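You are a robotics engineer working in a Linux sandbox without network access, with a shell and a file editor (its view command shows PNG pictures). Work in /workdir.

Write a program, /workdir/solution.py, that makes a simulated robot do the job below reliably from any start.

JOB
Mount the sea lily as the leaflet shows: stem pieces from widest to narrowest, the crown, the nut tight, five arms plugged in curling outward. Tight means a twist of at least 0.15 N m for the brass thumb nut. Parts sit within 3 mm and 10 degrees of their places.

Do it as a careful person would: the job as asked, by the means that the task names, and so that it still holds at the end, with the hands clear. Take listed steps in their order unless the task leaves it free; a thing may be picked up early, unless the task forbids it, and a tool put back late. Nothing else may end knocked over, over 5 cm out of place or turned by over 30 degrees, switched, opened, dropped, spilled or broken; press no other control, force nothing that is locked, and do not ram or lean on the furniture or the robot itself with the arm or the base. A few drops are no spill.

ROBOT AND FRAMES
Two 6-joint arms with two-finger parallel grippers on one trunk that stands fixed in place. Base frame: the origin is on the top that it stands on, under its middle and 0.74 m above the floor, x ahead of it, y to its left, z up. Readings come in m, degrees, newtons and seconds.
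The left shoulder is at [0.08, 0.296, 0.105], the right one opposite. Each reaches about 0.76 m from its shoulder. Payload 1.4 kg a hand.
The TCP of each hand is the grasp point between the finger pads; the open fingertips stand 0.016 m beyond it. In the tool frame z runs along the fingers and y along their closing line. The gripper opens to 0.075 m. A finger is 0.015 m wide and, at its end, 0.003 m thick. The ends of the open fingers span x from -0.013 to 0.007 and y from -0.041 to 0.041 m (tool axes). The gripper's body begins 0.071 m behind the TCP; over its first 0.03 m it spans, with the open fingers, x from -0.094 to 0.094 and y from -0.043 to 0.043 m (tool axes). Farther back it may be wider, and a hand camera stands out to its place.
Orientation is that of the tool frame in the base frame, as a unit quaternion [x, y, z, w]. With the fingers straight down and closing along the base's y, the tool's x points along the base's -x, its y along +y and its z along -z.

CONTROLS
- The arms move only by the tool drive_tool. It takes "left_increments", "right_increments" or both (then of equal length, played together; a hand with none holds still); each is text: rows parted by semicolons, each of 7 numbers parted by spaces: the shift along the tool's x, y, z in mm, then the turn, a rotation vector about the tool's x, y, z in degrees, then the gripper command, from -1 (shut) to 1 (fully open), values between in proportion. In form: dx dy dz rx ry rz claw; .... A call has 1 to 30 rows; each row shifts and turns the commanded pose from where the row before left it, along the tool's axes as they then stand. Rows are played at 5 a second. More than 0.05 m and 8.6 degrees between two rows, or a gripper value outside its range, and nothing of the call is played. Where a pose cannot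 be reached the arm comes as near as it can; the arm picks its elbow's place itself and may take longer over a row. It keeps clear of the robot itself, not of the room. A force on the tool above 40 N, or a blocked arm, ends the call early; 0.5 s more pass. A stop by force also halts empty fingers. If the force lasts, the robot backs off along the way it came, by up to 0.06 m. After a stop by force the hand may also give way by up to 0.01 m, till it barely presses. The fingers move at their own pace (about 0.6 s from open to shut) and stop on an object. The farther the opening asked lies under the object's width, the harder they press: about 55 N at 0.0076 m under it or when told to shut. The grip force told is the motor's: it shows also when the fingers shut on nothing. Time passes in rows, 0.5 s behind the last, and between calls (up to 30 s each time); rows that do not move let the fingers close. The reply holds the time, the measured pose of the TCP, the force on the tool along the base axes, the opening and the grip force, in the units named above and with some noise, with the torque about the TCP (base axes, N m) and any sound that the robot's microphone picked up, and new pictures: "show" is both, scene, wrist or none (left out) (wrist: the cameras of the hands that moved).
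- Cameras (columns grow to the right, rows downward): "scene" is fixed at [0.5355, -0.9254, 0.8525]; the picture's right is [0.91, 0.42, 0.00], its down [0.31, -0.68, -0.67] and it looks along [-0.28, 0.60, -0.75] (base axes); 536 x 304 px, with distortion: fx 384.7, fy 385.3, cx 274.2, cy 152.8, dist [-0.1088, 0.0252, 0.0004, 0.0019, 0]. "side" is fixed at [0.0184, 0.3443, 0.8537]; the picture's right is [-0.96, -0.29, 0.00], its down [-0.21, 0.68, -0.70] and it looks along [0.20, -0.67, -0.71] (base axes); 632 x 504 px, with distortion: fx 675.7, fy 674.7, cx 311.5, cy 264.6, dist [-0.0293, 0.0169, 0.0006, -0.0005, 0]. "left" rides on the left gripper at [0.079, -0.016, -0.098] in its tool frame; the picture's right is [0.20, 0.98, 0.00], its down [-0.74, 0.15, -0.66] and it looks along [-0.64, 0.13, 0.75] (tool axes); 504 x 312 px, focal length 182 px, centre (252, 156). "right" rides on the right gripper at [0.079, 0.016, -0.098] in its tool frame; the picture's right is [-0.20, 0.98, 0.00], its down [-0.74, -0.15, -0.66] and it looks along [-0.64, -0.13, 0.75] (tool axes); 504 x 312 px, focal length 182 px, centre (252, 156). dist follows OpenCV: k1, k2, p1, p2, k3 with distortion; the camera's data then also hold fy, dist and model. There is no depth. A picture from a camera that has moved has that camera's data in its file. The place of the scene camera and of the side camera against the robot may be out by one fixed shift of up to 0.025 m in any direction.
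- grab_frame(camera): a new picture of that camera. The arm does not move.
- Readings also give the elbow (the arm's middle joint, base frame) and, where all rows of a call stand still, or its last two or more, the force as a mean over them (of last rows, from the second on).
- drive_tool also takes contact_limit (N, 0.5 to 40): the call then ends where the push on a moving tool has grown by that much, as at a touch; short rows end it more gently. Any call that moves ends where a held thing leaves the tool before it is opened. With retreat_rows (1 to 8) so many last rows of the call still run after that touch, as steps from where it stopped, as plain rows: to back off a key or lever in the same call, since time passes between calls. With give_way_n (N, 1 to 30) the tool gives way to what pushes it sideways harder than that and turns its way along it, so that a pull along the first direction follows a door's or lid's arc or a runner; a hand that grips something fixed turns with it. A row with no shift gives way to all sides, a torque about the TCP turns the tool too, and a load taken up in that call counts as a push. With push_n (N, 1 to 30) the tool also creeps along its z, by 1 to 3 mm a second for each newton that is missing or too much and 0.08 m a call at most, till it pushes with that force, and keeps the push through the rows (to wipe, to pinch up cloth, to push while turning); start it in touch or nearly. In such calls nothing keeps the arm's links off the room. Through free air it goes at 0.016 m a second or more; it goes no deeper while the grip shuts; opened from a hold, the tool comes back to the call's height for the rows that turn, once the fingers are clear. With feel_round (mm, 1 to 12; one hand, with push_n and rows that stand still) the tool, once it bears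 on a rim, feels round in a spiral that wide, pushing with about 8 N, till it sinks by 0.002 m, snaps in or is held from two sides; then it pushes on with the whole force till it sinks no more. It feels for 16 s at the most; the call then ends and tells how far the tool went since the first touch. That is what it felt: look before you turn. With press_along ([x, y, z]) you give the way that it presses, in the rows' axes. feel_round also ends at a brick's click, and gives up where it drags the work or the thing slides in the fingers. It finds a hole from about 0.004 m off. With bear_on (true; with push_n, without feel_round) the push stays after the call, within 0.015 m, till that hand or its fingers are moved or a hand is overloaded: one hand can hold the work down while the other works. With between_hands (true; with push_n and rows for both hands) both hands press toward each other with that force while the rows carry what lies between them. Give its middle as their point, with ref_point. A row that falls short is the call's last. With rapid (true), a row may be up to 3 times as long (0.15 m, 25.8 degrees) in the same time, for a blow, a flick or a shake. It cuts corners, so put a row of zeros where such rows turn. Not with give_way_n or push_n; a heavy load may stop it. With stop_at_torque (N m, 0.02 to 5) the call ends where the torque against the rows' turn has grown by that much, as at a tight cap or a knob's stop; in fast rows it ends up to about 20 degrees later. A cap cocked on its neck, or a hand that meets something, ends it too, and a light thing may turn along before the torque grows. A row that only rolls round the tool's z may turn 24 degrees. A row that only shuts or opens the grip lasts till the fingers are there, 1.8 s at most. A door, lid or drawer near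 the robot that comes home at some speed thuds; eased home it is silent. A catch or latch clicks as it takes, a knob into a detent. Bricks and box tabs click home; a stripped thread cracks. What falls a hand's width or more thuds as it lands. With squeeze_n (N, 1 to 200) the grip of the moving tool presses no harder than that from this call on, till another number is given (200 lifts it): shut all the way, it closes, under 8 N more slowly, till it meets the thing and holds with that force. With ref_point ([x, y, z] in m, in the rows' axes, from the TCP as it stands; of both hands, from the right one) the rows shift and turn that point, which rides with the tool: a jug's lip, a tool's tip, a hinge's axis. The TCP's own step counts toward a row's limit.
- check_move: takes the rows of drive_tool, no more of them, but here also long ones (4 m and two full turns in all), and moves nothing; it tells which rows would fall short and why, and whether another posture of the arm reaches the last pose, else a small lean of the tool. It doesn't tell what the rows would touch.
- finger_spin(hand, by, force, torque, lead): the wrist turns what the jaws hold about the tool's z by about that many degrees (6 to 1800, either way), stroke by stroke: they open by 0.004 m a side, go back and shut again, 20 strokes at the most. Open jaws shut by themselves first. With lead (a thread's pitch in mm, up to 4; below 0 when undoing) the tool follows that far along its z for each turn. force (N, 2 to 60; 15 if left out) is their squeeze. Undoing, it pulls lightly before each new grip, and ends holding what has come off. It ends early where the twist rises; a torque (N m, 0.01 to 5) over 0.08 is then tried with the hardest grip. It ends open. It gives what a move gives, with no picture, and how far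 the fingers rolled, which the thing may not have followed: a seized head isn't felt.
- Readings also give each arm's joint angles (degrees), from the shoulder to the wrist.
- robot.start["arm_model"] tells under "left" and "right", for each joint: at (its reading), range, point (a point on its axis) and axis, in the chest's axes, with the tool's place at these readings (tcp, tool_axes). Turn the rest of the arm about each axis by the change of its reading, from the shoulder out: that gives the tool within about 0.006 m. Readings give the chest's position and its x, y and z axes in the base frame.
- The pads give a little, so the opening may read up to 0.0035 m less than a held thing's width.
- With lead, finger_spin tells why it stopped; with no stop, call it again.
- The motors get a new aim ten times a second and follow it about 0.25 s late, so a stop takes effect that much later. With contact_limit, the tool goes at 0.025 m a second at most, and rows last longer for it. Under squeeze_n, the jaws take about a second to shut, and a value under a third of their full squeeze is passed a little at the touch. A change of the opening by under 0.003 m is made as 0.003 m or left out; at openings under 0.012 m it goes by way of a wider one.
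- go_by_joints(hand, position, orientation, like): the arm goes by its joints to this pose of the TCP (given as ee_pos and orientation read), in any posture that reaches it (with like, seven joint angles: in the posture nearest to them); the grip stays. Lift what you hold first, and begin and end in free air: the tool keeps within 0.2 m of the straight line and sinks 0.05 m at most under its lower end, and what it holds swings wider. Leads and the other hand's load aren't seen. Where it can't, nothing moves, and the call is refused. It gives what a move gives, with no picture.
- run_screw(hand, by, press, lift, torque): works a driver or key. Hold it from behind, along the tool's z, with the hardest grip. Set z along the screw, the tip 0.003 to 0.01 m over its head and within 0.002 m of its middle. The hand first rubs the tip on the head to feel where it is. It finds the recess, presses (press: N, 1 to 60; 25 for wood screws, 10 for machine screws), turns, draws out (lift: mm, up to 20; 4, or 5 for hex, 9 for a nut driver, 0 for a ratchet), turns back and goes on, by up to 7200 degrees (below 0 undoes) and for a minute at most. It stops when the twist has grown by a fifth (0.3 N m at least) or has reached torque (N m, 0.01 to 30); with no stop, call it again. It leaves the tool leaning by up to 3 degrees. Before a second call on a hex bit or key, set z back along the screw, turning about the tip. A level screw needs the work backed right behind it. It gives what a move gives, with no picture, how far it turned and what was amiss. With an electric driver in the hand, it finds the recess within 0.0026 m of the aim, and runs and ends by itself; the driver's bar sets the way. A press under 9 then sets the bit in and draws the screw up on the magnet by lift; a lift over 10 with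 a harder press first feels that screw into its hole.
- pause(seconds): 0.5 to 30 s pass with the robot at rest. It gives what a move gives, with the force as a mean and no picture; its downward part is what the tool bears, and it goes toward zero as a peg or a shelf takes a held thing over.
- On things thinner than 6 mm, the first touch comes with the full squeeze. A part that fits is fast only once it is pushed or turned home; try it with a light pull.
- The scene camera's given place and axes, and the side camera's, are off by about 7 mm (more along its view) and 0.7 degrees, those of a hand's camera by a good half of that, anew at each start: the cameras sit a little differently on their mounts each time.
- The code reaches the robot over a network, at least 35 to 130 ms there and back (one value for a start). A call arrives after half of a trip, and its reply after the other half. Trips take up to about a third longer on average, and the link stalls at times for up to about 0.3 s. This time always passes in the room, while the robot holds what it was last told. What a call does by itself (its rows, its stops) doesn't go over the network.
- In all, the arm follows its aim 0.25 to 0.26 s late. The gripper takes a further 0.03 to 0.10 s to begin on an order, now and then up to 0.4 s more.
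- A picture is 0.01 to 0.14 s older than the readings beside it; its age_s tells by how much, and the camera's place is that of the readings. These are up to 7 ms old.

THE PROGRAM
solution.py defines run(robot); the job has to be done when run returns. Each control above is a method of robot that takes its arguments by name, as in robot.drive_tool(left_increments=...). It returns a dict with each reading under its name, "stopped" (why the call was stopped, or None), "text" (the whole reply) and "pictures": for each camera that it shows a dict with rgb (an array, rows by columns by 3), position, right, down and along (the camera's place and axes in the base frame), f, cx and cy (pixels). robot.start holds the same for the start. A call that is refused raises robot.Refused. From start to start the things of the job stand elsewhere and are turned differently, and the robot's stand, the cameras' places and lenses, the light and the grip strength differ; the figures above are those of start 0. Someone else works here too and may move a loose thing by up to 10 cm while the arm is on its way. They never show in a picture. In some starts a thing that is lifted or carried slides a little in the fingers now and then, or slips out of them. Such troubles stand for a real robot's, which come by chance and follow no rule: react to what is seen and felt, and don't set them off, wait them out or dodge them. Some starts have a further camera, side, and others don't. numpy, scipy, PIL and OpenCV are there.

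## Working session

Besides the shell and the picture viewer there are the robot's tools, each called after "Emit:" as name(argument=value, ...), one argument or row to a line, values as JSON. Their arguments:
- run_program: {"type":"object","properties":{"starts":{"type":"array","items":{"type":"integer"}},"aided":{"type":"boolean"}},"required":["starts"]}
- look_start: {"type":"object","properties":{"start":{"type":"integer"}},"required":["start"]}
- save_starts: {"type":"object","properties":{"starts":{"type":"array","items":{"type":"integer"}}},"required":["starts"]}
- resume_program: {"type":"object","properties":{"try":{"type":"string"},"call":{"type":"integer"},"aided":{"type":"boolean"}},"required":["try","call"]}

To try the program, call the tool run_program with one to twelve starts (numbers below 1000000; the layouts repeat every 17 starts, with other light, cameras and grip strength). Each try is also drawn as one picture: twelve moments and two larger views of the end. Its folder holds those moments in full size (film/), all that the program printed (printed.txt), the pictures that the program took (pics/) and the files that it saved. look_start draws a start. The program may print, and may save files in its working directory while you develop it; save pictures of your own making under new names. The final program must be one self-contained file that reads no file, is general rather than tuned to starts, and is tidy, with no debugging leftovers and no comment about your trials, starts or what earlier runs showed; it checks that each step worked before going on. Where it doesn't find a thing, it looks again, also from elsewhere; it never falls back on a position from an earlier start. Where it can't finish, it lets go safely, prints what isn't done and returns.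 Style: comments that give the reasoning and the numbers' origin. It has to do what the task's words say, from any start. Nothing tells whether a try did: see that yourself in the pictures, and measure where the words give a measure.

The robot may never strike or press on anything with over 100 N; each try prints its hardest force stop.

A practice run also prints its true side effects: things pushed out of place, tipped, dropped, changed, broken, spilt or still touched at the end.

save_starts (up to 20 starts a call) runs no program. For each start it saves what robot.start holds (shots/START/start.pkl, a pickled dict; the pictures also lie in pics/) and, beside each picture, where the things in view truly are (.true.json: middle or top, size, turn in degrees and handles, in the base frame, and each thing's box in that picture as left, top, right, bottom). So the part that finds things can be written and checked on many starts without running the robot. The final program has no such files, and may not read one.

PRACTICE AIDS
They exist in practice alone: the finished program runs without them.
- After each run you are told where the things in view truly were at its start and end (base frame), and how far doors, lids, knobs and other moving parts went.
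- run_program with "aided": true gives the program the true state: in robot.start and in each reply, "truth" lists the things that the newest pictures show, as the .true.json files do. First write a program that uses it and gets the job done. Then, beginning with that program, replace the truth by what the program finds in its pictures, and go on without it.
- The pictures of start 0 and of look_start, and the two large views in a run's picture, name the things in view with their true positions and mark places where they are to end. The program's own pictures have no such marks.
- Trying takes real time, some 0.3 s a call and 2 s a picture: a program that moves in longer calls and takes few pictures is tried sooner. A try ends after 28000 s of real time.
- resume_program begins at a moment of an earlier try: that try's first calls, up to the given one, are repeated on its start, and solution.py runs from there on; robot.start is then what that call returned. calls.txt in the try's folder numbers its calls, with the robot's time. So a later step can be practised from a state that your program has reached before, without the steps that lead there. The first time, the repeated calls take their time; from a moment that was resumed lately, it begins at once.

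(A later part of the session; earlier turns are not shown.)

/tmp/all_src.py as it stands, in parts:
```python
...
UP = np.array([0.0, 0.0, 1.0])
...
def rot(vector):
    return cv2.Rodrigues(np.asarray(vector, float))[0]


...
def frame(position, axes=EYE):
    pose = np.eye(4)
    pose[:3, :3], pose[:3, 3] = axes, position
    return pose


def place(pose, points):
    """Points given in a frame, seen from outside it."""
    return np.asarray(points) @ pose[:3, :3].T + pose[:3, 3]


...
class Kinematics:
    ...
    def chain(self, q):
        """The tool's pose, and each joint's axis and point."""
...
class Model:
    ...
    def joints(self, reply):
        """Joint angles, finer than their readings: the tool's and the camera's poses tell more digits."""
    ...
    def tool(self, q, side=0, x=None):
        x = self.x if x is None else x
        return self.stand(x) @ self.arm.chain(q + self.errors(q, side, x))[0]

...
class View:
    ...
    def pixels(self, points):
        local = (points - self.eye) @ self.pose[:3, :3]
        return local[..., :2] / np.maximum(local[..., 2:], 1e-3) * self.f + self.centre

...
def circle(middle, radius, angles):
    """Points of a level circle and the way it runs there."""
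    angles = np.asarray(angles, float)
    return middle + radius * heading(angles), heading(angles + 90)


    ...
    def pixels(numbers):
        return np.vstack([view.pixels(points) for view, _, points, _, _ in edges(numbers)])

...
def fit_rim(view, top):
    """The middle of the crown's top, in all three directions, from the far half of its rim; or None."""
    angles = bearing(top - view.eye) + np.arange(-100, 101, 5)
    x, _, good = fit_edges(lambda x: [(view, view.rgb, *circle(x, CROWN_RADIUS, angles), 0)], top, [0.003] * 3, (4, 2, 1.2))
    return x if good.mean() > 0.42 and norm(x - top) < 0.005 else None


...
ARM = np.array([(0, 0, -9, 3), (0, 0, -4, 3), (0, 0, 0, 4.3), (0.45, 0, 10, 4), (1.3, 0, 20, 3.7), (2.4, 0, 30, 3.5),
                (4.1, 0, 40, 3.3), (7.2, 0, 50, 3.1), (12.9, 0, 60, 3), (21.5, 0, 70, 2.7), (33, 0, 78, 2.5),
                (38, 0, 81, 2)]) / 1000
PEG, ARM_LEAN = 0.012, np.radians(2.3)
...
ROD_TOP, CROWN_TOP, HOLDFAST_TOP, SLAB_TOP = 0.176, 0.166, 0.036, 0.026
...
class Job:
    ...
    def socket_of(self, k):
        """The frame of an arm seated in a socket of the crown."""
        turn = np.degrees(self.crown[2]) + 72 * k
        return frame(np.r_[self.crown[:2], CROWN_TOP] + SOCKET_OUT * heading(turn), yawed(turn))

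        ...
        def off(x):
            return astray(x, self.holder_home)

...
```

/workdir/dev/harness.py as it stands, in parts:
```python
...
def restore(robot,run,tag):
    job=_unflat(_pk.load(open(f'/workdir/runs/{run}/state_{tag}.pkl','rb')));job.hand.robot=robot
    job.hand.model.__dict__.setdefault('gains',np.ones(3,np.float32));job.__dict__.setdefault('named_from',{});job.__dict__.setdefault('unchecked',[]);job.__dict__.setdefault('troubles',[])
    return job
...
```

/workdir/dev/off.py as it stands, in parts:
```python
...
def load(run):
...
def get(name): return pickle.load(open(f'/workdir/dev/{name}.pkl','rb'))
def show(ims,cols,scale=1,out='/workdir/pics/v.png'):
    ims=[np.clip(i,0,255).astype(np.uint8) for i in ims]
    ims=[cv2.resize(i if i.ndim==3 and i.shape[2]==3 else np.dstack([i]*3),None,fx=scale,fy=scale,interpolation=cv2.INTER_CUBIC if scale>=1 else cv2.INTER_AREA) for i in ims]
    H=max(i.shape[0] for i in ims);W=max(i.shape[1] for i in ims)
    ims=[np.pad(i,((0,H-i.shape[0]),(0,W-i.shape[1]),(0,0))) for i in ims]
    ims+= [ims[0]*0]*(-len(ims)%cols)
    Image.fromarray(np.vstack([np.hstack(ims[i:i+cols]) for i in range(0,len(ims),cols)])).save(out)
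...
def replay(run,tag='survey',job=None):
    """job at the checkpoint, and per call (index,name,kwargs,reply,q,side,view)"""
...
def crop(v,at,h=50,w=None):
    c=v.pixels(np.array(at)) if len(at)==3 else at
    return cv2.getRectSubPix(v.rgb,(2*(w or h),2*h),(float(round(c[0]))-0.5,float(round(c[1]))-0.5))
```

```bash
cd /workdir && cat dev/seq.py; for s in 56 65 67; do echo == $s; grep -n "over crown\|nut touch\|JAM\|TROUBLE" runs/049_start$s/printed.txt runs/049_start$s/more.txt | cut -d: -f3- | sort -t[ -k2 -n | head -14; done
```

```text
exec(open('/workdir/dev/off.py').read())
for a in sys.argv[1:]:
    run,i,j=a.split(':');job=restore(None,run,'survey');m=job.hand.model;L=pickle.load(open(f'/workdir/runs/{run}/log.pkl','rb'));print(run)
    for k in range(int(i),int(j)+1):
        n,kw,r=L[k]
        if 'right_joint angles' not in r: continue
        q=m.joints(r);p=m.tool(q);print(' ',k,kw.get('right_increments','').count(';')+1,np.degrees(q).round().astype(int),(p[:3,3]*1000).round().astype(int),'tw %.0f lean %.0f'%(job.twist_of(p),lean_of(p)),r['right_width'],np.round(r['right_ft_force']).astype(int))
== 56
[182] nut touch 9.809549401159023
[193 399] TROUBLE the nut has come off the rod
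[221 491] TROUBLE the nut is nowhere to be seen
[249 589] TROUBLE the nut is nowhere to be seen
[281 702] TROUBLE the nut is nowhere to be seen
== 65
[197] nut touch 0.5228672057795147
[402] over crown 0.0057 34.365132467823 slid 0.6439801749836827
[435] over crown 0.0057 38.137222911808806 slid 1.0443278892617591
[467] over crown 0.0057 38.49978321757334 slid 0.4247923940446374
[497] over crown 0.0057 38.31689480411208 slid 9.23665843277821
[505 1168] JAM 0.009201
[517 1201] TROUBLE the fingers did not get the arm
[528 1238] TROUBLE the fingers did not get the arm
[541 1283] TROUBLE the fingers did not get the arm
[554 1324] TROUBLE the fingers did not get the arm
[560 1336] TROUBLE the fingers did not get the arm
[571 1370] TROUBLE the fingers did not get the arm
[582 1401] TROUBLE the fingers did not get the arm
[589 1428] TROUBLE the fingers did not get the arm
== 67
[138 91] TROUBLE a part slipped out of the fingers
[306] nut touch -0.6588243815705552
[459] over crown 0.0057 14.144890501368991 slid -3.150743978504594
[615 1111] TROUBLE an arm does not go into its socket
[626] over crown 0.0057 14.104975074037611 slid 0.6031144826080248
[659] over crown 0.0057 33.98455929536814 slid -0.3355246124699396
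[691] over crown 0.0057 34.77031703674342 slid -0.05847324745375526
[728] over crown 0.0057 36.169964896602664 slid -0.5412656621865408
[761] over crown 0.0057 39.134386234180226 slid 10.073289603469176
```

```bash
cd /workdir && cat > dev/cmd.py <<'E'
exec(open('/workdir/dev/off.py').read())
def commands(run):
    job=restore(None,run,'survey');m=job.hand.model;L=pickle.load(open(f'/workdir/runs/{run}/log.pkl','rb'))
    C=m.arm.chain(m.joints(L[0][2]))[0];out={}
    for k,(n,kw,r) in enumerate(L):
        if 'right_joint angles' not in r: continue
        P=m.arm.chain(m.joints(r))[0]
        if n=='drive_tool':
            for row in kw['right_increments'].split(';'):
                v=np.array(row.split(),float);C=C@frame(v[:3]/1000,rot(np.radians(v[3:6])))
            if r.get('stopped') or 'commanded pose is now' in r['text']: C=P.copy()
        out[k]=(C.copy(),P,m.tool(m.joints(r)),r,kw)
    return out
if __name__=='__main__':
  for a in sys.argv[1:]:
    run,i,j=a.split(':');O=commands(run);print(run)
    for k in range(int(i),int(j)+1):
        if k in O:
            C,P,T,r,kw=O[k];print(' ',k,kw.get('right_increments','').count(';')+1,'true',(T[:3,3]*1000).round(1),'cmdz %.1f'%(C[2,3]*1000),'cmd-read',((C-P)[:3,3]*1000).round(1),np.round(r['right_ft_force']).astype(int))
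E
python3 dev/cmd.py 049_start56:177:186 049_start65:490:504 049_start67:451:475 049_start67:754:768
```

```text
049_start56
  177 3 true [ 309.4 -511.7   54.5] cmdz 59.8 cmd-read [ 2.  -3.3  5.6] [-2  1 -4]
  178 20 true [ 380.5 -357.5  210.8] cmdz 210.4 cmd-read [ 1.3 -0.8  1.4] [-2  1 -3]
  179 6 true [ 380.9 -349.9  204. ] cmdz 204.7 cmd-read [ 1.4 -2.   2.3] [1 0 1]
  180 6 true [ 381.9 -347.9  202.5] cmdz 203.9 cmd-read [ 0.7 -3.2  3.2] [ 7 -1  4]
  181 7 true [ 380.9 -350.4  201.9] cmdz 200.6 cmd-read [ 0.9 -2.5  0.4] [-5  1 -5]
  182 1 true [ 381.3 -349.6  207. ] cmdz 206.3 cmd-read [ 0.8 -3.2  1.1] [-5  1 -5]
  183 6 true [ 381.1 -355.1  205.4] cmdz 205.6 cmd-read [ 0.3 -3.   1.9] [0 0 0]
  184 6 true [ 380.  -356.7  205.6] cmdz 206.0 cmd-read [ 1.  -2.4  2.1] [1 0 0]
  185 6 true [ 381.2 -356.3  205.6] cmdz 206.3 cmd-read [ 0.1 -2.3  2.4] [2 0 1]
  186 6 true [ 380.2 -355.4  206.3] cmdz 206.5 cmd-read [ 0.6 -2.7  1.9] [ 2 -1  1]
049_start65
  490 2 true [ 527.3 -583.1  101.6] cmdz 99.9 cmd-read [-2.4 -0.6  1.3] [-4  5 -2]
  491 30 true [ 382.1 -274.9  319.8] cmdz 317.3 cmd-read [0.  1.  2.2] [-5  2 -8]
  492 11 true [ 434.  -322.6  251.2] cmdz 247.2 cmd-read [ 0.8 -0.3  0.2] [0 0 0]
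  493 3 true [ 433.  -319.3  232.4] cmdz 231.9 cmd-read [-0.4  2.6  3.6] [-1  2 -1]
  494 6 true [ 432.1 -314.   233.3] cmdz 232.9 cmd-read [-0.2 -0.8  3.7] [-4  2 -4]
  495 6 true [ 431.7 -318.1  233.7] cmdz 233.3 cmd-read [ 0.2 -0.4  3.6] [-1  1 -1]
  496 8 true [ 432.7 -319.9  233. ] cmdz 229.3 cmd-read [-0.5  0.9  0.4] [-4  2 -4]
  497 1 true [ 433.2 -318.1  238.3] cmdz 235.5 cmd-read [-0.8  0.3  1.3] [-3  0 -3]
  498 6 true [ 435.2 -323.3  234.5] cmdz 233.8 cmd-read [-1.   0.9  3.4] [-2  2 -2]
  499 6 true [ 434.7 -322.9  237.3] cmdz 234.9 cmd-read [-0.1  0.   1.8] [-2  0 -1]
  500 6 true [ 435.  -324.   235.6] cmdz 233.8 cmd-read [0.4 0.3 2.3] [0 0 0]
  501 6 true [ 436.  -322.3  236.9] cmdz 234.1 cmd-read [ 0.  -0.7  1.3] [-4  0 -4]
  502 8 true [ 436.  -323.1  230.5] cmdz 228.1 cmd-read [-0.3 -0.4  1.7] [-5  0 -3]
  503 8 true [ 436.6 -324.8  224.4] cmdz 222.3 cmd-read [-0.9  1.6  1.9] [-6  4 -6]
  504 11 true [ 437.1 -322.8  223.8] cmdz 212.3 cmd-read [-1.5  1.3 -7.4] [-1  0  1]
049_start67
  451 18 true [ 344.4 -306.2  253.9] cmdz 260.3 cmd-read [-0.1 -0.2 -0.7] [ 0 -1  2]
  452 3 true [ 341.8 -300.7  235.7] cmdz 243.1 cmd-read [-0.4  0.6  0.1] [ 2 -2  4]
  453 6 true [ 341.9 -299.5  233.6] cmdz 242.2 cmd-read [-0.8  0.3  1.2] [ 1 -1  2]
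  454 6 true [ 340.5 -299.6  234.5] cmdz 243.1 cmd-read [0.4 0.1 1.3] [ 0  1 -1]
  455 8 true [ 342.7 -300.   230.3] cmdz 239.2 cmd-read [-0.8 -0.3  1.6] [ 0  1 -1]
  456 7 true [ 342.8 -300.8  226.1] cmdz 235.2 cmd-read [-0.9  0.5  1.7] [ 0 -1  1]
  457 7 true [ 342.6 -300.5  221.8] cmdz 231.2 cmd-read [-0.7  0.3  2.1] [-1  0  0]
  458 7 true [ 343.7 -299.8  221.4] cmdz 227.3 cmd-read [-1.6 -0.1 -1.7] [-2  0 -1]
  459 1 true [ 342.4 -299.7  224.5] cmdz 233.2 cmd-read [-0.3 -0.4  1.2] [ 0  0 -3]
  460 6 true [ 343.7 -306.1  225.6] cmdz 233.2 cmd-read [-1.   0.1  0.2] [0 1 0]
  461 6 true [ 342.7 -307.5  223.7] cmdz 232.2 cmd-read [-0.4  0.5  1. ] [-1  0 -1]
  462 6 true [ 343.6 -306.7  224.9] cmdz 232.9 cmd-read [-0.8 -0.1  0.5] [0 0 0]
  463 9 true [ 344.4 -306.7  221.5] cmdz 226.7 cmd-read [-2.2  0.  -2.3] [ 0  0 -1]
  464 2 true [ 343.  -306.8  222.2] cmdz 230.6 cmd-read [-1.2  0.1  1. ] [ 0  0 -2]
  465 7 true [ 342.1 -306.7  224.2] cmdz 232.6 cmd-read [-0.4 -0.3  1. ] [ 0 -1 -1]
  466 9 true [ 344.  -307.3  220.8] cmdz 225.4 cmd-read [-2.4  0.4 -2.9] [0 0 2]
  467 3 true [ 342.4 -306.4  221.7] cmdz 230.0 cmd-read [-1.1 -0.8  0.8] [-2  1 -4]
  468 6 true [ 342.9 -306.6  224.6] cmdz 231.9 cmd-read [-1.8 -0.2 -0. ] [-5 -2 -6]
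  469 9 true [ 343.1 -306.5  221.4] cmdz 224.8 cmd-read [-2.1 -0.4 -4.1] [ 1 -1  1]
  470 3 true [ 341.4 -306.4  222.4] cmdz 230.5 cmd-read [-0.6 -1.1  0.7] [-1  0 -1]
  471 7 true [ 341.1 -307.9  225.1] cmdz 232.4 cmd-read [-0.5 -0.1 -0.1] [-1  0 -2]
  472 9 true [ 342.7 -307.5  220.9] cmdz 225.4 cmd-read [-2.2 -0.4 -3. ] [-2  0  0]
  473 3 true [ 340.7 -308.1  222.9] cmdz 229.9 cmd-read [-0.2 -0.  -0.4] [-1  1 -1]
  474 7 true [ 340.9 -305.7  224.6] cmdz 231.9 cmd-read [-0.6 -0.5 -0.1] [-2  0 -4]
  475 9 true [ 342.8 -306.8  221.5] cmdz 224.8 cmd-read [-2.8  0.2 -4.2] [1 0 2]
049_start67
  754 10 true [ 343.6 -294.5  248.8] cmdz 251.2 cmd-read [-3.1  0.5 -4.5] [2 0 2]
  755 30 true [ 211.6 -344.1  252.6] cmdz 251.6 cmd-read [-1.  -0.2 -6.4] [-2 -4  0]
  756 17 true [ 217.5 -362.3  218.2] cmdz 217.9 cmd-read [-2.5  0.4 -5.6] [0 1 2]
  757 27 true [ 340.7 -293.4  248.9] cmdz 251.6 cmd-read [-2.7  0.1 -4. ] [ 0 -1  2]
  758 3 true [ 344.1 -299.9  234.2] cmdz 236.3 cmd-read [-1.6 -0.2 -4.8] [ 0 -1  1]
  759 6 true [ 345.4 -300.1  231.7] cmdz 234.2 cmd-read [-2.3 -0.3 -4.4] [ 0  0 -1]
  760 8 true [ 345.8 -300.5  231.5] cmdz 229.8 cmd-read [-3.3 -0.2 -8.6] [1 0 2]
  761 1 true [ 344.  -299.5  234.1] cmdz 237.0 cmd-read [-1.4 -1.  -4. ] [ 0 -1 -1]
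  762 6 true [ 342.1 -295.9  235.2] cmdz 237.2 cmd-read [-2.2 -0.3 -4.9] [-1  0  0]
  763 6 true [ 341.  -294.2  234.2] cmdz 236.5 cmd-read [-2.4 -0.6 -4.6] [ 0 -1  1]
  764 6 true [ 340.1 -294.7  235.2] cmdz 236.7 cmd-read [-1.8 -0.1 -5.4] [0 1 0]
  765 6 true [ 340.9 -294.9  234. ] cmdz 236.2 cmd-read [-2.4  0.1 -4.8] [-2  2 -6]
  766 8 true [ 341.5 -294.5  228.2] cmdz 230.2 cmd-read [-3.3 -0.4 -4.9] [ 0  2 -1]
  767 8 true [ 341.7 -293.   223.7] cmdz 225.7 cmd-read [-2.4 -0.2 -5. ] [-2  0 -1]
  768 10 true [ 340.9 -293.4  219.3] cmdz 215.9 cmd-read [ -1.4  -0.7 -10.6] [1 0 3]
```

```bash
cd /workdir && python3 dev/cmd.py 049_start67:555:622 | awk 'NR%1==0' | cut -c1-110 | head -70; grep -n "def fit_rim" -A32 src/d_shapes.py
```

```text
049_start67
  555 7 true [ 345.9 -306.6  229.6] cmdz 233.2 cmd-read [-2.8  1.4 -3.7] [2 0 1]
  556 9 true [ 345.  -305.8  223.2] cmdz 226.3 cmd-read [-2.   0.6 -4.2] [0 0 1]
  557 3 true [ 345.  -306.   227.8] cmdz 232.1 cmd-read [-1.9  0.7 -3. ] [ 0  1 -2]
  558 7 true [ 347.2 -308.6  230.3] cmdz 234.1 cmd-read [-3.1  0.6 -3.5] [1 0 2]
  559 9 true [ 346.8 -308.5  224.6] cmdz 227.2 cmd-read [-2.7  1.5 -4.8] [ 0  2 -1]
  560 4 true [ 346.2 -308.3  230. ] cmdz 233.5 cmd-read [-2.3  1.4 -3.9] [ 0  0 -2]
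  561 7 true [ 344.6 -309.2  232.1] cmdz 235.4 cmd-read [-2.5  1.  -3.9] [0 1 0]
  562 9 true [ 344.6 -309.1  224.8] cmdz 228.5 cmd-read [-2.5  1.6 -3.6] [0 0 0]
  563 3 true [ 345.  -308.2  230. ] cmdz 233.7 cmd-read [-2.9  1.  -3.6] [-2  0 -2]
  564 7 true [ 345.6 -307.2  232.4] cmdz 235.7 cmd-read [-1.9  0.5 -3.9] [ 0  1 -1]
  565 9 true [ 346.3 -307.6  225.2] cmdz 228.7 cmd-read [-2.6  0.9 -3.8] [-1  0 -2]
  566 3 true [ 346.3 -308.5  230.4] cmdz 234.1 cmd-read [-2.7  1.7 -3.7] [-1  1 -1]
  567 7 true [ 344.7 -308.2  232.2] cmdz 236.0 cmd-read [-2.7  2.2 -3.4] [4 1 4]
  568 9 true [ 344.2 -306.3  225.7] cmdz 229.1 cmd-read [-2.2  0.2 -3.9] [ 1 -1  1]
  569 3 true [ 344.2 -307.7  230.8] cmdz 234.6 cmd-read [-2.1  1.4 -3.5] [-4  3 -6]
  570 7 true [ 346.1 -307.   233.8] cmdz 236.6 cmd-read [-2.5  1.5 -4.5] [1 1 1]
  571 9 true [ 345.9 -305.   226.8] cmdz 229.7 cmd-read [-2.4 -0.4 -4.5] [ 1 -2  1]
  572 4 true [ 345.5 -306.5  232.9] cmdz 235.7 cmd-read [-2.   0.6 -4.5] [-1  0 -2]
  573 7 true [ 343.8 -309.4  234.2] cmdz 237.7 cmd-read [-1.7  0.6 -3.7] [-2  3 -5]
  574 9 true [ 345.  -308.6  227.2] cmdz 230.8 cmd-read [-2.8  0.7 -3.8] [0 0 0]
  575 3 true [ 344.5 -309.1  232.3] cmdz 236.1 cmd-read [-2.5  1.4 -3.4] [-1  0 -1]
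  576 7 true [ 343.4 -309.5  235.7] cmdz 238.1 cmd-read [-2.6  0.8 -4.8] [-1  0  0]
  577 9 true [ 343.1 -309.3  229.8] cmdz 231.2 cmd-read [-2.3  0.6 -5.9] [ 0  1 -1]
  578 4 true [ 343.7 -309.8  236.4] cmdz 238.6 cmd-read [-2.9  1.  -5.1] [-1  1 -2]
  579 8 true [ 346.  -307.3  238.9] cmdz 240.6 cmd-read [-2.7  1.2 -5.5] [0 1 0]
  580 9 true [ 346.2 -306.4  230.3] cmdz 233.7 cmd-read [-2.9  0.3 -3.9] [-3 -1 -4]
  581 3 true [ 345.8 -307.2  236.1] cmdz 239.2 cmd-read [-2.6  1.1 -4.2] [-1  0 -2]
  582 7 true [ 345.8 -310.1  238. ] cmdz 241.1 cmd-read [-2.4  1.5 -4. ] [ 0  1 -2]
  583 9 true [ 346.1 -308.6  232.6] cmdz 234.2 cmd-read [-2.7  0.9 -5.7] [-1  0  0]
  584 4 true [ 345.9 -308.5  238.4] cmdz 241.4 cmd-read [-2.5  1.1 -4.2] [-1  0 -1]
  585 7 true [ 345.  -308.2  240.7] cmdz 243.4 cmd-read [-3.2  1.8 -4.5] [2 0 3]
  586 9 true [ 344.3 -307.4  234.4] cmdz 236.5 cmd-read [-2.5  1.  -5.2] [-1  1 -2]
  587 4 true [ 344.  -307.9  241.1] cmdz 243.2 cmd-read [-2.2  1.6 -5.1] [-1  0 -2]
  588 7 true [ 342.3 -309.8  244.1] cmdz 245.2 cmd-read [-1.9  0.7 -6.1] [ 0  0 -1]
  589 9 true [ 342.3 -309.2  236.7] cmdz 238.2 cmd-read [-1.8  0.9 -5.7] [1 0 0]
  590 4 true [ 343.  -309.9  242.5] cmdz 245.5 cmd-read [-2.4  1.5 -4.2] [ 0  1 -2]
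  591 7 true [ 345.7 -309.   244.7] cmdz 247.5 cmd-read [-2.3  1.6 -4.3] [ 0  1 -1]
  592 9 true [ 345.3 -308.8  237.1] cmdz 240.6 cmd-read [-1.9  1.5 -3.7] [2 0 4]
  593 3 true [ 346.2 -309.1  243.4] cmdz 245.9 cmd-read [-2.6  1.8 -4.7] [-2  0 -2]
  594 7 true [ 345.5 -307.1  245.2] cmdz 247.9 cmd-read [-2.5  1.6 -4.4] [-1  0  0]
  595 9 true [ 346.1 -306.7  238.4] cmdz 240.9 cmd-read [-3.1  1.2 -4.6] [1 1 0]
  596 4 true [ 345.6 -306.4  245.1] cmdz 247.2 cmd-read [-2.8  0.9 -5.1] [-1  0 -2]
  597 8 true [ 344.2 -311.2  246.5] cmdz 249.2 cmd-read [-3.2  2.2 -4.5] [0 1 0]
  598 9 true [ 343.9 -310.   239.2] cmdz 242.2 cmd-read [-2.8  1.8 -4.2] [1 0 2]
  599 3 true [ 343.8 -310.4  245.6] cmdz 248.0 cmd-read [-2.8  2.5 -4.8] [ 0  1 -3]
  600 7 true [ 344.9 -306.9  247.7] cmdz 250.0 cmd-read [-2.7  1.4 -4.8] [-1  0 -1]
  601 9 true [ 345.  -306.5  241.5] cmdz 243.0 cmd-read [-2.7  1.  -5.6] [-1  0  0]
  602 4 true [ 345.3 -306.9  248.3] cmdz 250.2 cmd-read [-3.3  1.3 -5.2] [-2  2 -4]
  603 8 true [ 345.5 -311.1  250.7] cmdz 252.2 cmd-read [-3.   1.5 -5.6] [0 1 0]
  604 9 true [ 345.4 -310.4  241.9] cmdz 245.3 cmd-read [-2.9  1.7 -3.8] [ 0  1 -2]
  605 3 true [ 345.2 -310.4  248.5] cmdz 250.6 cmd-read [-2.8  1.5 -5. ] [-1  1 -2]
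  606 8 true [ 344.4 -306.7  251.3] cmdz 252.6 cmd-read [-3.8  1.7 -5.7] [0 0 1]
  607 9 true [ 343.9 -305.8  243.8] cmdz 245.7 cmd-read [-3.2  0.8 -5.3] [ 1 -1  1]
  608 4 true [ 344.1 -306.6  251. ] cmdz 252.6 cmd-read [-3.6  1.5 -5.6] [0 0 1]
  609 8 true [ 346.6 -309.   252.3] cmdz 254.6 cmd-read [-3.1  0.9 -4.8] [-2  0 -2]
  610 9 true [ 347.  -307.3  246.6] cmdz 247.6 cmd-read [-3.5  0.2 -6.1] [0 0 0]
  611 4 true [ 347.4 -307.8  253.7] cmdz 255.3 cmd-read [-4.2  0.5 -5.5] [-1  1 -2]
  612 7 true [ 344.1 -307.5  255.4] cmdz 257.3 cmd-read [-3.5  1.  -5.1] [ 2 -2  2]
  613 1 true [ 344.2 -308.1  255.4] cmdz 256.3 cmd-read [-3.6  1.4 -6.1] [-1  1 -2]
  614 9 true [ 344.8 -308.5  266.1] cmdz 268.0 cmd-read [-4.2  1.9 -4.9] [-1  1 -1]
  615 8 true [ 344.2 -307.6  283.3] cmdz 285.8 cmd-read [-3.8  1.1 -4.2] [-1  0 -1]
  616 9 true [ 344.3 -307.8  296.9] cmdz 297.6 cmd-read [-4.1  1.4 -5.7] [3 0 4]
  617 8 true [ 344.1 -306.6  315.7] cmdz 315.3 cmd-read [-4.1  0.5 -6.6] [ 0 -1  0]
  618 9 true [ 232.4 -327.3  232.9] cmdz 230.3 cmd-read [-6.6  0.7 -7. ] [1 1 1]
  619 7 true [ 305.3 -331.3  239.2] cmdz 237.6 cmd-read [-2.2  0.1 -5.9] [-1 -1 -1]
  620 16 true [ 347.1 -309.1  248.4] cmdz 250.5 cmd-read [-4.2  1.8 -4.9] [ 1 -1  1]
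  621 3 true [ 342.1 -299.7  234.1] cmdz 236.0 cmd-read [-3.4  1.1 -5.5] [ 1 -1  2]
  622 6 true [ 343.  -300.6  231.1] cmdz 234.2 cmd-read [-4.   1.5 -4.2] [ 1 -1  0]
```

```bash
cd /workdir && cat src/d_shapes.py; grep -n "def fit_rim" -B2 -A32 src/c_find.py; cat dev/taps.py
```

```text
# Outlines about the rod and about the holder's middle, their heights, and their tints beside the table's.
# The holder is plain: its sides look like its top, so on the near side its foot makes the outline.
Shape = namedtuple('Shape', 'name corners tint plain share')
SLAB = Shape('base', np.array([(-90, 12.4, 26), (-60, -62.4, 26), (55, -62.3, 26), (87.7, -25.2, 26),
                               (80, 39.7, 26), (30, 67.7, 26), (-49.9, 60.1, 26)]) / 1000, np.array([-0.31, -0.05]), False, 0.68)
HOLDER = Shape('arm holder', np.array([(-90, -30, 20), (90, -30, 20), (90, 30, 20), (-90, 30, 20)]) / 1000,
               np.array([-0.12, 0.30]), True, 0.36)
TABLE_TINT = (0.32, 0.06)


def tint(rgb):
    """Red over green and green over blue, as logarithms: shade does not change them."""
    return -np.diff(np.log(np.maximum(rgb, 0) + 4), axis=-1)


def likeness(tints, to):
    return np.exp(-((tints - to) ** 2).sum(-1) / (2 * 0.1 ** 2))


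def balance_colours(model, views):
    """Takes the cast of light and camera out of these and all later pictures, by the table before the arm."""
    table = model.arm.foot + np.arange(0.1, 0.26, 0.01)[:, None, None] * heading(np.arange(-50, 70, 4))
    red, blue = TABLE_TINT - np.median(np.vstack([tint(view.colours(table))[view.sees(table)] for view in views]), 0)
    for image in [model.gains] + [view.rgb for view in views]:
        image *= np.exp([red, 0, -blue], dtype=np.float32)


def table_tint(tints, valid):
    """The red top's tint in one picture."""
    table = np.array(TABLE_TINT)
    for _ in range(2):
        weight = likeness(tints, table) * valid + 1e-9
        table = (tints * weight[..., None]).sum((0, 1)) / weight.sum()
    return table


def flat_pose(x):
    """The frame at (x, y, yaw), on the table unless a height follows."""
    return frame([x[0], x[1], sum(x[3:])], rot(UP * x[2]))


def search_shape(views, shape, middle, half):
    """Likely places of a flat block: its own tint inside its footprint and the table's round it."""
    step = 0.004
    grid = level_grid(middle, half + 0.1, step, shape.corners[0, 2])
    votes, count = np.zeros(grid.shape[:2], np.float32), np.zeros(grid.shape[:2], np.float32)
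    for view in views:
        valid = view.sees(grid) & view.sees(grid * [1, 1, 0]) & (norm(grid - view.eye) < 3.5 * view.eye[2])
        tints = tint(view.colours(np.array([grid, grid * [1, 1, 0]])))
        table = table_tint(tints[1], valid)
        # A place is in the footprint only if the block shows both at its top's height and at the table's.
        toward = (tints - table) @ shape.tint / norm(shape.tint)
        strong = np.clip(toward - norm(shape.tint), 0, 0.5)[..., None] * shape.tint / norm(shape.tint)
        votes += valid * (likeness(tints - strong, table + shape.tint).min(0) - likeness(tints, table).max(0))
        count += valid
    evidence = votes / np.maximum(count, 1)
    scores, places = [], []
    for yaw in np.radians(np.arange(0, 360, 4)):
        inside = np.zeros((59, 59), np.uint8)
        outline = place(flat_pose([0, 0, yaw]), shape.corners)[:, 1::-1] / step + 29
        cv2.fillPoly(inside, [np.round(outline * 16).astype(np.int32)], 1, shift=4)
        round_it = cv2.dilate(inside, np.ones((7, 7), np.uint8)) - inside
        score = cv2.filter2D(evidence, -1, inside / inside.sum() - round_it / round_it.sum())[25:-25, 25:-25]
        scores.append(score.max())
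        places.append(np.r_[grid[25:-25, 25:-25][np.unravel_index(score.argmax(), score.shape)][:2], yaw])
    peaks = (scores >= maximum_filter1d(scores, 7, mode='wrap')) & (np.array(scores) > max(0.4, 0.7 * max(scores)))
    return [x + [0, 0, turn] for x in np.array(places)[peaks] for turn in (0, -0.1, 0.1)]


def fit_shape(views, shape, x, reaches=(4, 2, 1.5)):
    """The share of a block's outline that the pictures bear out, and its exact place, as for flat_pose()."""
    top, directions = polygon(shape.corners, 14)
    shown = []
    for view in views:
        inward = ((place(inverse(flat_pose(x)), view.eye) - top) * np.cross(UP, directions)).sum(1)
        points = np.where((inward < 0)[:, None] & shape.plain, top * [1, 1, 0], top)
        part = view.sees(place(flat_pose(x), points))
        if part.mean() > 0.25:
            shown.append((view, points[part], directions[part]))
    if not shown:
        return 0, x

    def edges(x, images, sign):
        pose = flat_pose(x)
        return [(view, image, place(pose, points), ways @ pose[:3, :3].T, sign)
                for image, (view, points, ways) in zip(images, shown)]

    spread, pictures = [0.01, 0.01, 0.1, 0.003][:len(x)], [view.rgb for view, _, _ in shown]
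    # On a plain block the edge between the top and a shaded side could pass for the foot. The tint tells them apart.
    tinted = [np.float32(30 * tint(rgb) @ shape.tint / norm(shape.tint) ** 2) for rgb in pictures]
    if shape.plain:
        x = fit_edges(lambda x: edges(x, tinted, 1), x, spread, (16, 8, 4))[0]
    x, error, good = fit_edges(lambda x: edges(x, pictures, 0), x, spread, reaches)
    if shape.plain:
        parting = np.vstack([across(*edge[:4], np.array([-3, 2]))[1][..., 0] for edge in edges(x, tinted, 1)]) @ [-1, 1] > 10
        on_ends = np.abs(np.vstack([ways for _, _, ways in shown])[:, 1]) > 0.5
        good &= parting & ((parting & on_ends).sum() > 6)  # the long sides alone would fit anywhere along them
    return good.mean() * (error[:2].max() < 0.0005), x


def find_shape(views, shape, middle, half):
    """Where a block is, or None. A slab turned the wrong way fits by up to two thirds."""
    fits = [fit_shape(views, shape, fit_shape(views, shape, x, (8, 4))[1]) for x in search_shape(views, shape, middle, half)]
    share, x = max(fits, key=lambda fit: fit[0], default=(0, None))
    return x if share > shape.share else None


def easel_blocks(spots):
    """The leaflet's easel as stacked obstacles, from the spots on its printed face.

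    The face is 0.42 m wide and 0.265 m high, and rises at 60 degrees.
    """
    spots = spots[(spots[:, 2] > 0.008) & (spots[:, 2] < 0.28) & (norm(spots - [0.55, -0.1, 0.1]) < 0.45)]
    best = (0, None, None)
    for yaw in range(-20, 110) if len(spots) else ():
        feet = spots @ heading(yaw) - spots[:, 2] / np.tan(np.radians(60))
        close = np.abs(feet[:, None] - feet) < 0.004
        best = max(best, (close.sum(1).max(), yaw, close[close.sum(1).argmax()]), key=lambda b: b[0])
    count, yaw, on_face = best
    if count < 15:
        return np.zeros((0, 8))
    spots, back, along = spots[on_face], heading(yaw), heading(yaw + 90)
    foot = np.median(spots @ back - spots[:, 2] / np.tan(np.radians(60)))
    low, high = np.percentile(spots @ along, [1, 99])
    half = max(0.21, 0.42 - (high - low) / 2 - 0.012)  # the part that wasn't seen may lie at either end
    fronts = foot + np.arange(12) * 0.022 / np.tan(np.radians(60))
    return np.vstack([block(back * (front + foot + 0.2) / 2 + along * (low + high) / 2, 0.022 * (k + 1),
                            half=((foot + 0.2 - front) / 2, half), yaw=np.radians(yaw))
                      for k, front in enumerate(fronts)])

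153-
154-
155:def fit_rim(view, top):
156-    """The middle of the crown's top, in all three directions, from the far half of its rim; or None."""
157-    angles = bearing(top - view.eye) + np.arange(-100, 101, 5)
158-    x, _, good = fit_edges(lambda x: [(view, view.rgb, *circle(x, CROWN_RADIUS, angles), 0)], top, [0.003] * 3, (4, 2, 1.2))
159-    return x if good.mean() > 0.42 and norm(x - top) < 0.005 else None
160-
161-
162-def fit_crown(view, top, yaw, free):
163-    """(x, y, yaw of socket 0) of a crown whose top is near `top`, and the share of the free sockets' edges found."""
164-    image, round_it = pale(view.rgb), np.arange(0, 360, 10)
165-
166-    def rim(x):
167-        return view, view.rgb, *circle(np.r_[x[:2], top[2]], CROWN_RADIUS, round_it), 0
168-
169-    middle = np.r_[fit_edges(lambda x: [rim(x)], top[:2], [0.002] * 2, (4, 2, 1.2))[0], top[2]]
170-    yaws = np.arange(0, 72.0) if yaw is None else np.degrees(yaw) + np.arange(-30.0, 31)
171-    spokes = heading(yaws[:, None] + 72 * np.array(free))
172-
173-    def shade(out, aside=0.0):
174-        return np.log(np.maximum(view.colours(middle + out * spokes + aside * np.cross(UP, spokes), image)[..., 0], 1))
175-
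176-    dark = np.minimum(shade(SOCKET_OUT, 0.0048), shade(SOCKET_OUT, -0.0048))
177-    dark = np.clip(dark - (shade(SOCKET_OUT) + shade(SOCKET_OUT + 0.0015)) / 2, -0.1, 1).sum(1)
178-    x, _, good = fit_edges(lambda x: [(view, image, *socket_outlines(x, top[2], free), 0), rim(x)],
179-                           [*middle[:2], np.radians(yaws[gaussian_filter1d(dark, 2).argmax()])], [0.001, 0.001, 0.05],
180-                           (1.5, 1.2, 1.2))
181-    return x, good[:-len(round_it)].mean()
182-
183-
184-def rim_share(view, top, radius):
185-    """How much of the far rim of a stem piece with its top there shows pale against the slab or the table."""
186-    angles, image = bearing(top - view.eye) + np.r_[-90:-24:5, 25:91:5], 30 * np.log(pale(view.rgb) + 5)
187-    x, _, good = fit_edges(lambda x: [(view, image, *circle(x, radius, angles), 1)], top, [0.001, 0.001, 0.002], (4, 2, 1.2))
exec(open('/workdir/dev/off.py').read())
import re
ims=[]
for a in sys.argv[1:]:
    run,i0,i1=a.split(':');T=[]
    for l in open(f'/workdir/runs/{run}/more.txt'):
        if ' tap ' in l and int(i0)<=int(l[1:l.index(']')])<=int(i1):
            T.append([float(x) for x in re.findall(r'-?\d+\.?\d*(?:e[-+]\d+)?',l)])
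    T=np.array(T);im=np.full((440,440,3),255,np.uint8)
    for g in range(-6,7): cv2.line(im,(220+g*32,0),(220+g*32,440),(220,)*3 if g else (0,0,0));cv2.line(im,(0,220+g*32),(440,220+g*32),(220,)*3 if g else (0,0,0))
    for k,t in enumerate(T):
        d=t[7]-np.median(T[max(0,k-3):k+4,7]);p=(int(220+t[5]*32),int(220-t[6]*32))
        cv2.circle(im,p,5,(255,0,0) if d<-0.35 else (0,160,0) if d>0.35 else (0,0,255),-1);cv2.putText(im,'%d'%k,(p[0]+5,p[1]),0,0.35,(0,0,0))
    print(a,T[:,7].round(1).tolist());ims.append(im)
show(ims,3)
```

```bash
cd /workdir && cat > /tmp/pl.py <<'E'
import re,glob,numpy as np
num=lambda l:[float(x) for x in re.findall(r'-?\d+\.?\d*(?:e[-+]\d+)?',l)]
for d in sorted(glob.glob('runs/045_*')+glob.glob('runs/049_*')):
    try: L=open(d+'/more.txt').read().split('\n')
    except: continue
    out=[];cur=None
    for l in L:
        if 'over crown' in l:
            if cur: out.append(cur)
            v=num(l);cur=dict(tw=v[2],slid=v[3],n=0,last=None,ok=0)
        elif cur is not None and ' tap ' in l and not cur['ok']:
            v=num(l);cur['n']+=1;cur['last']=v[5:7]
        elif cur is not None and '] in ' in l: cur['ok']=1
    if cur: out.append(cur)
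    print(d[-8:],' | '.join('tw%3.0f s%4.1f n%2d %s%s'%(c['tw'],c['slid'],c['n'],'(%4.1f %4.1f)'%tuple(c['last']) if c['last'] else '', '' if c['ok'] else 'X') for c in out))
E
python3 /tmp/pl.py
```

```text
_start34 tw -9 s 0.7 n 6 (-0.4 -0.4) | tw 36 s 3.2 n 3 (-0.2  0.5) | tw 35 s 6.4 n 3 (-0.3 -0.5) | tw 33 s 0.2 n 2 (-0.6  0.1) | tw 35 s 5.3 n 4 (-0.2 -1.4)
_start37 tw-10 s-0.4 n 2 ( 0.4  0.3) | tw 36 s 0.6 n 2 (-0.1  0.2) | tw 36 s 1.0 n 2 (-0.3  0.0) | tw 35 s11.5 n 2 ( 1.1  0.2) | tw 36 s 2.1 n 6 (-0.4 -1.8)
_start44 tw-22 s-0.0 n 4 ( 0.2 -0.3) | tw 32 s 1.9 n 2 ( 0.8  0.4) | tw 32 s-0.0 n 2 (-0.1 -1.0) | tw 33 s 5.7 n 2 (-0.4  0.0) | tw 36 s 2.6 n 2 ( 0.2  0.6) | tw 40 s 0.7 n 2 ( 1.0  0.2) | tw 40 s 5.0 n 3 ( 2.1  0.6)
_start45 tw 24 s 0.8 n 2 ( 0.2  0.1) | tw 33 s 1.8 n 5 (-0.8 -0.1) | tw 34 s 1.6 n 2 (-0.3  0.1) | tw 39 s 1.6 n 2 (-0.3 -0.7) | tw 38 s 2.7 n 4 (-1.0 -1.3)
_start46 tw 41 s 0.0 n 3 (-0.6 -0.2) | tw 31 s 8.1 n 2 ( 1.1  0.3) | tw 31 s-0.8 n 3 ( 0.1 -0.7) | tw 37 s 8.3 n 2 ( 0.9  0.1) | tw 33 s 0.6 n 2 (-0.7 -0.6)
_start50 tw 14 s-0.9 n 2 ( 0.7 -0.1) | tw 34 s-0.4 n 2 ( 0.5  0.7) | tw 35 s-0.4 n 2 ( 0.2 -0.0) | tw 35 s-0.0 n 2 ( 0.4  0.2) | tw 39 s-0.1 n 2 ( 0.4  0.5)
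_start51 tw -9 s 0.4 n 2 ( 0.4 -0.6) | tw 36 s 0.5 n 2 ( 0.5  0.2) | tw 35 s-1.8 n 2 ( 0.5  1.3) | tw 35 s 0.5 n 2 (-0.1 -0.4) | tw 36 s 4.1 n 2 ( 0.5 -0.0)
_start52 tw  9 s-0.3 n 2 (-0.3 -0.2) | tw 33 s-0.0 n 4 (-0.8  0.2) | tw 37 s 0.6 n 4 (-1.2 -0.0) | tw 36 s 0.6 n 2 (-0.7  0.3) | tw 38 s 0.6 n 3 (-0.5 -0.0)
_start53 
_start54 tw-10 s 5.3 n 2 ( 2.1 -0.5) | tw 32 s 0.6 n 2 (-0.5  0.1) | tw 37 s 6.5 n 2 ( 0.1 -0.5) | tw 34 s-0.0 n 2 (-0.1 -0.2) | tw 42 s 3.5 n50 ( 2.5 -1.3)X | tw 42 s15.1 n50 ( 1.2 -0.0)X | tw 42 s16.1 n50 ( 0.2  0.1)
_start55 tw  9 s 5.6 n 2 (-0.1  0.1) | tw 33 s 1.5 n 3 (-1.4  0.1) | tw 33 s 1.5 n 5 (-1.4 -0.6) | tw 36 s 1.4 n 2 (-1.1 -0.6) | tw 38 s 2.0 n 7 (-2.0 -0.7)
_start56 
_start57 tw -0 s-0.0 n 2 ( 0.1 -0.0) | tw 32 s 0.9 n 2 ( 0.3 -0.7) | tw 35 s 6.1 n 2 ( 0.1 -0.2) | tw 33 s 3.8 n 2 ( 0.8 -0.1) | tw 38 s 1.0 n 3 (-0.0 -0.8)
_start58 tw-18 s-1.0 n 2 (-0.1 -0.2) | tw 35 s 0.8 n 4 (-0.5 -0.8) | tw 34 s 0.8 n 2 (-0.9  0.5) | tw 35 s 2.7 n 2 (-0.8  0.5) | tw 40 s-0.5 n 4 ( 0.0 -0.8)
_start59 tw 11 s 4.7 n 2 ( 1.5  1.9) | tw 30 s 5.8 n 2 ( 0.7  1.6) | tw 32 s 1.4 n 3 (-0.9  0.2) | tw 36 s 1.2 n 2 (-0.3 -0.2) | tw 35 s 4.4 n 3 (-0.5  0.5)
_start60 tw 38 s 0.2 n 2 ( 0.9  0.1) | tw 31 s-0.2 n 2 ( 0.7  0.3) | tw 33 s 0.3 n 2 ( 1.4 -0.2) | tw 34 s 0.6 n 2 ( 0.3 -0.0) | tw 34 s-0.4 n 2 ( 0.1  0.5)
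_start64 tw  3 s-0.3 n 2 (-0.2 -0.1) | tw 32 s-0.1 n 2 (-0.5  0.4) | tw 35 s 0.7 n 4 (-0.7  0.5) | tw 34 s 2.8 n 2 (-0.7 -0.4) | tw 35 s 1.1 n 2 (-0.9  0.3)
_start65 tw 34 s 0.6 n 3 (-0.5 -0.2) | tw 38 s 1.0 n 2 (-0.8  0.1) | tw 38 s 0.4 n 2 (-1.0 -0.1) | tw 38 s 9.2 n 2 ( 0.9 -0.9)
_start66 tw 14 s 0.1 n 2 ( 0.8 -0.6) | tw 35 s-0.2 n 2 ( 0.1 -0.6) | tw 35 s-0.1 n 2 ( 0.1  0.8) | tw 35 s-0.3 n 2 ( 0.3 -0.3) | tw 36 s-1.5 n 2 ( 0.7  0.2)
_start67 tw 14 s-3.2 n50 ( 3.7 -0.7)X | tw 14 s 0.6 n 2 ( 1.0 -0.6) | tw 34 s-0.3 n 2 (-0.4  0.6) | tw 35 s-0.1 n 3 (-0.1 -1.2) | tw 36 s-0.5 n 2 ( 0.3 -0.7) | tw 39 s10.1 n 2 ( 1.3  0.7)
```

```bash
cd /workdir && grep -h "\] crown\|\] base\|turned" runs/049_start67/more.txt | head -6; echo; grep -h "\] crown\|\] base\|turned\|grip arm\|lifted" runs/049_start54/more.txt | sed -n 14,40p | cut -c1-170; cat > /tmp/r.py <<'E'
exec(open('/workdir/dev/off.py').read())
job,O=replay('049_start67','trouble615')
top=np.r_[job.crown[:2],CROWN_TOP];print(job.crown*[1000,1000,57.3])
for i in (451,620):
    v=O[i]['v'];m=fit_rim(v,top);print(i,None if m is None else (m-top)*1000)
for i in (463,630):
    print(place(O[i]['pose']@job.held,-PEG*UP)*1000)
print([job.socket_of(k)[:3,3]*1000 for k in range(5)])
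E
python3 /tmp/r.py
```

```text
[438] base [1.02 0.62 0.65] []
[439] crown [0, 1, 2, 3, 4] [-1.37 -0.21] 13.94797396380283 None 0.8125 []
[618] base [ 0.23 -1.03 -0.69] []
[619] crown [1, 2, 3, 4] [-1.36  0.56] 13.804503626618384 0.5496900645773966 1.0 []
[635] turned -64 -60.70227167609741 [-3.5 -4.3 -4.3] [0.02, -0.05, 0.96]
[638] base [ -2.86  -1.27 -50.89] []

[417] lifted 0.9333333333333333 [-0.49 -0.29 -0.19 -0.19] 0.5617710199669346 []
[435] turned -84 -80.56574931925525 [-2.2 -2.  -3.9] [0.01, -0.26, 0.73]
[438] base [  4.2   8.1 -73.8] []
[439] crown [3] [-0.93 -1.37] -103.55051427579484 0.11521266461570762 1.0 []
[446] grip arm 3 42 0.0059 [32.55 -0.06 31.62]
[448] lifted 0.9743589743589743 [-0.39 -0.05  0.14 -0.02] 0.4443863687177915 []
[467] turned -80 -76.58992055426756 [-5.5 -3.9 -5.7] [0.2, -0.22, 0.8]
[470] base [ -3.27  -7.93 -67.36] []
[471] crown [3] [-0.21  0.79] -171.31683949380465 -0.4150281789762325 1.0 []
[478] grip arm 4 47 0.0057 [33.43 -0.76 29.12]
[480] lifted 1.0 [-0.34  0.06 -0.24 -0.54] 0.8785947378198111 []
[485] base [-0.16  1.65  0.2 ] []
[487] crown [3] [-1.01  0.44] -170.71290858556043 0.4045368287544593 1.0 []
[491] base [-0.09 -0.21  0.03] []
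[493] crown [3] [-0.9  0.3] -170.5257305846802 0.15527732263698507 1.0 []
[661] base [0.17 0.17 0.03] []
[663] crown [3] [-0.41 -0.23] -170.80935222300394 -0.31429355058048686 1.0 []
[826] base [-0.04 -0.87 -0.  ] []
[828] crown [3] [-0.7   0.53] -170.59161885955444 0.22105115048035684 1.0 []
[996] turned -84 0.0 [1.8 0.4 6.3] [-0.17, 0.22, -0.05]
[1000] base [-0.42 -0.04 -0.02] []
[1009] base [ 0.43 -0.8   0.  ] []
[1018] base [-0.26 -0.04 -0.01] []
[1027] base [-0.09 -0.44 -0.09] []
[ 322.21 -312.48   13.95]
451 [-2.86  0.38  0.69]
620 [ 0.33 -0.24 -2.14]
[ 343.17 -307.87  163.61]
[ 342.04 -308.02  168.03]
[array([ 342.84, -307.35,  166.  ]), array([ 323.71, -291.28,  166.  ]), array([ 302.52, -304.5 ,  166.  ]), array([ 308.54, -328.74,  166.  ]), array([ 333.46, -330.51,  166.  ])]
```

```bash
cd /workdir && cat > /tmp/r.py <<'E'
exec(open('/workdir/dev/off.py').read())
ims=[]
for run,tag,idx in (('049_start67','trouble615',(451,620)),('049_start54','trouble657',(495,664))):
  try: job,O=replay(run,tag)
  except Exception as e: print(glob.glob(f'/workdir/runs/{run}/state*'));continue
  for i in idx:
    i=next(j for j in range(i,i+9) if O[j] and O[j]['v'] is not None)
    v=O[i]['v'];P=place(O[i]['pose']@job.held,np.r_[[[0,0,-PEG]],ARM[:,:3]]);px=v.pixels(P);c=np.round(px[3]);h=60;S=5
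    im=cv2.resize(np.clip(crop(v,c,h),0,255).astype(np.uint8),None,fx=S,fy=S,interpolation=cv2.INTER_CUBIC)
    for p in px: cv2.circle(im,tuple(np.int32((p-c+h+0.5)*S)),2,(255,0,0),-1)
    for k in range(5): cv2.circle(im,tuple(np.int32((v.pixels(job.socket_of(k)[:3,3])-c+h+0.5)*S)),2,(0,0,255),-1)
    ims.append(im);print(i)
show(ims,2)
E
python3 /tmp/r.py
```

```text
451
620
['/workdir/runs/049_start54/state_trouble1005.pkl', '/workdir/runs/049_start54/state_trouble1014.pkl', '/workdir/runs/049_start54/state_arm4.pkl', '/workdir/runs/049_start54/state_arm3.pkl', '/workdir/runs/049_start54/state_trouble823.pkl', '/workdir/runs/049_start54/state_trouble1030.pkl', '/workdir/runs/049_start54/state_arm5.pkl', '/workdir/runs/049_start54/state_trouble658.pkl', '/workdir/runs/049_start54/state_arm2.pkl', '/workdir/runs/049_start54/state_survey.pkl', '/workdir/runs/049_start54/state_arm1.pkl', '/workdir/runs/049_start54/state_tight.pkl', '/workdir/runs/049_start54/state_trouble1023.pkl']
```

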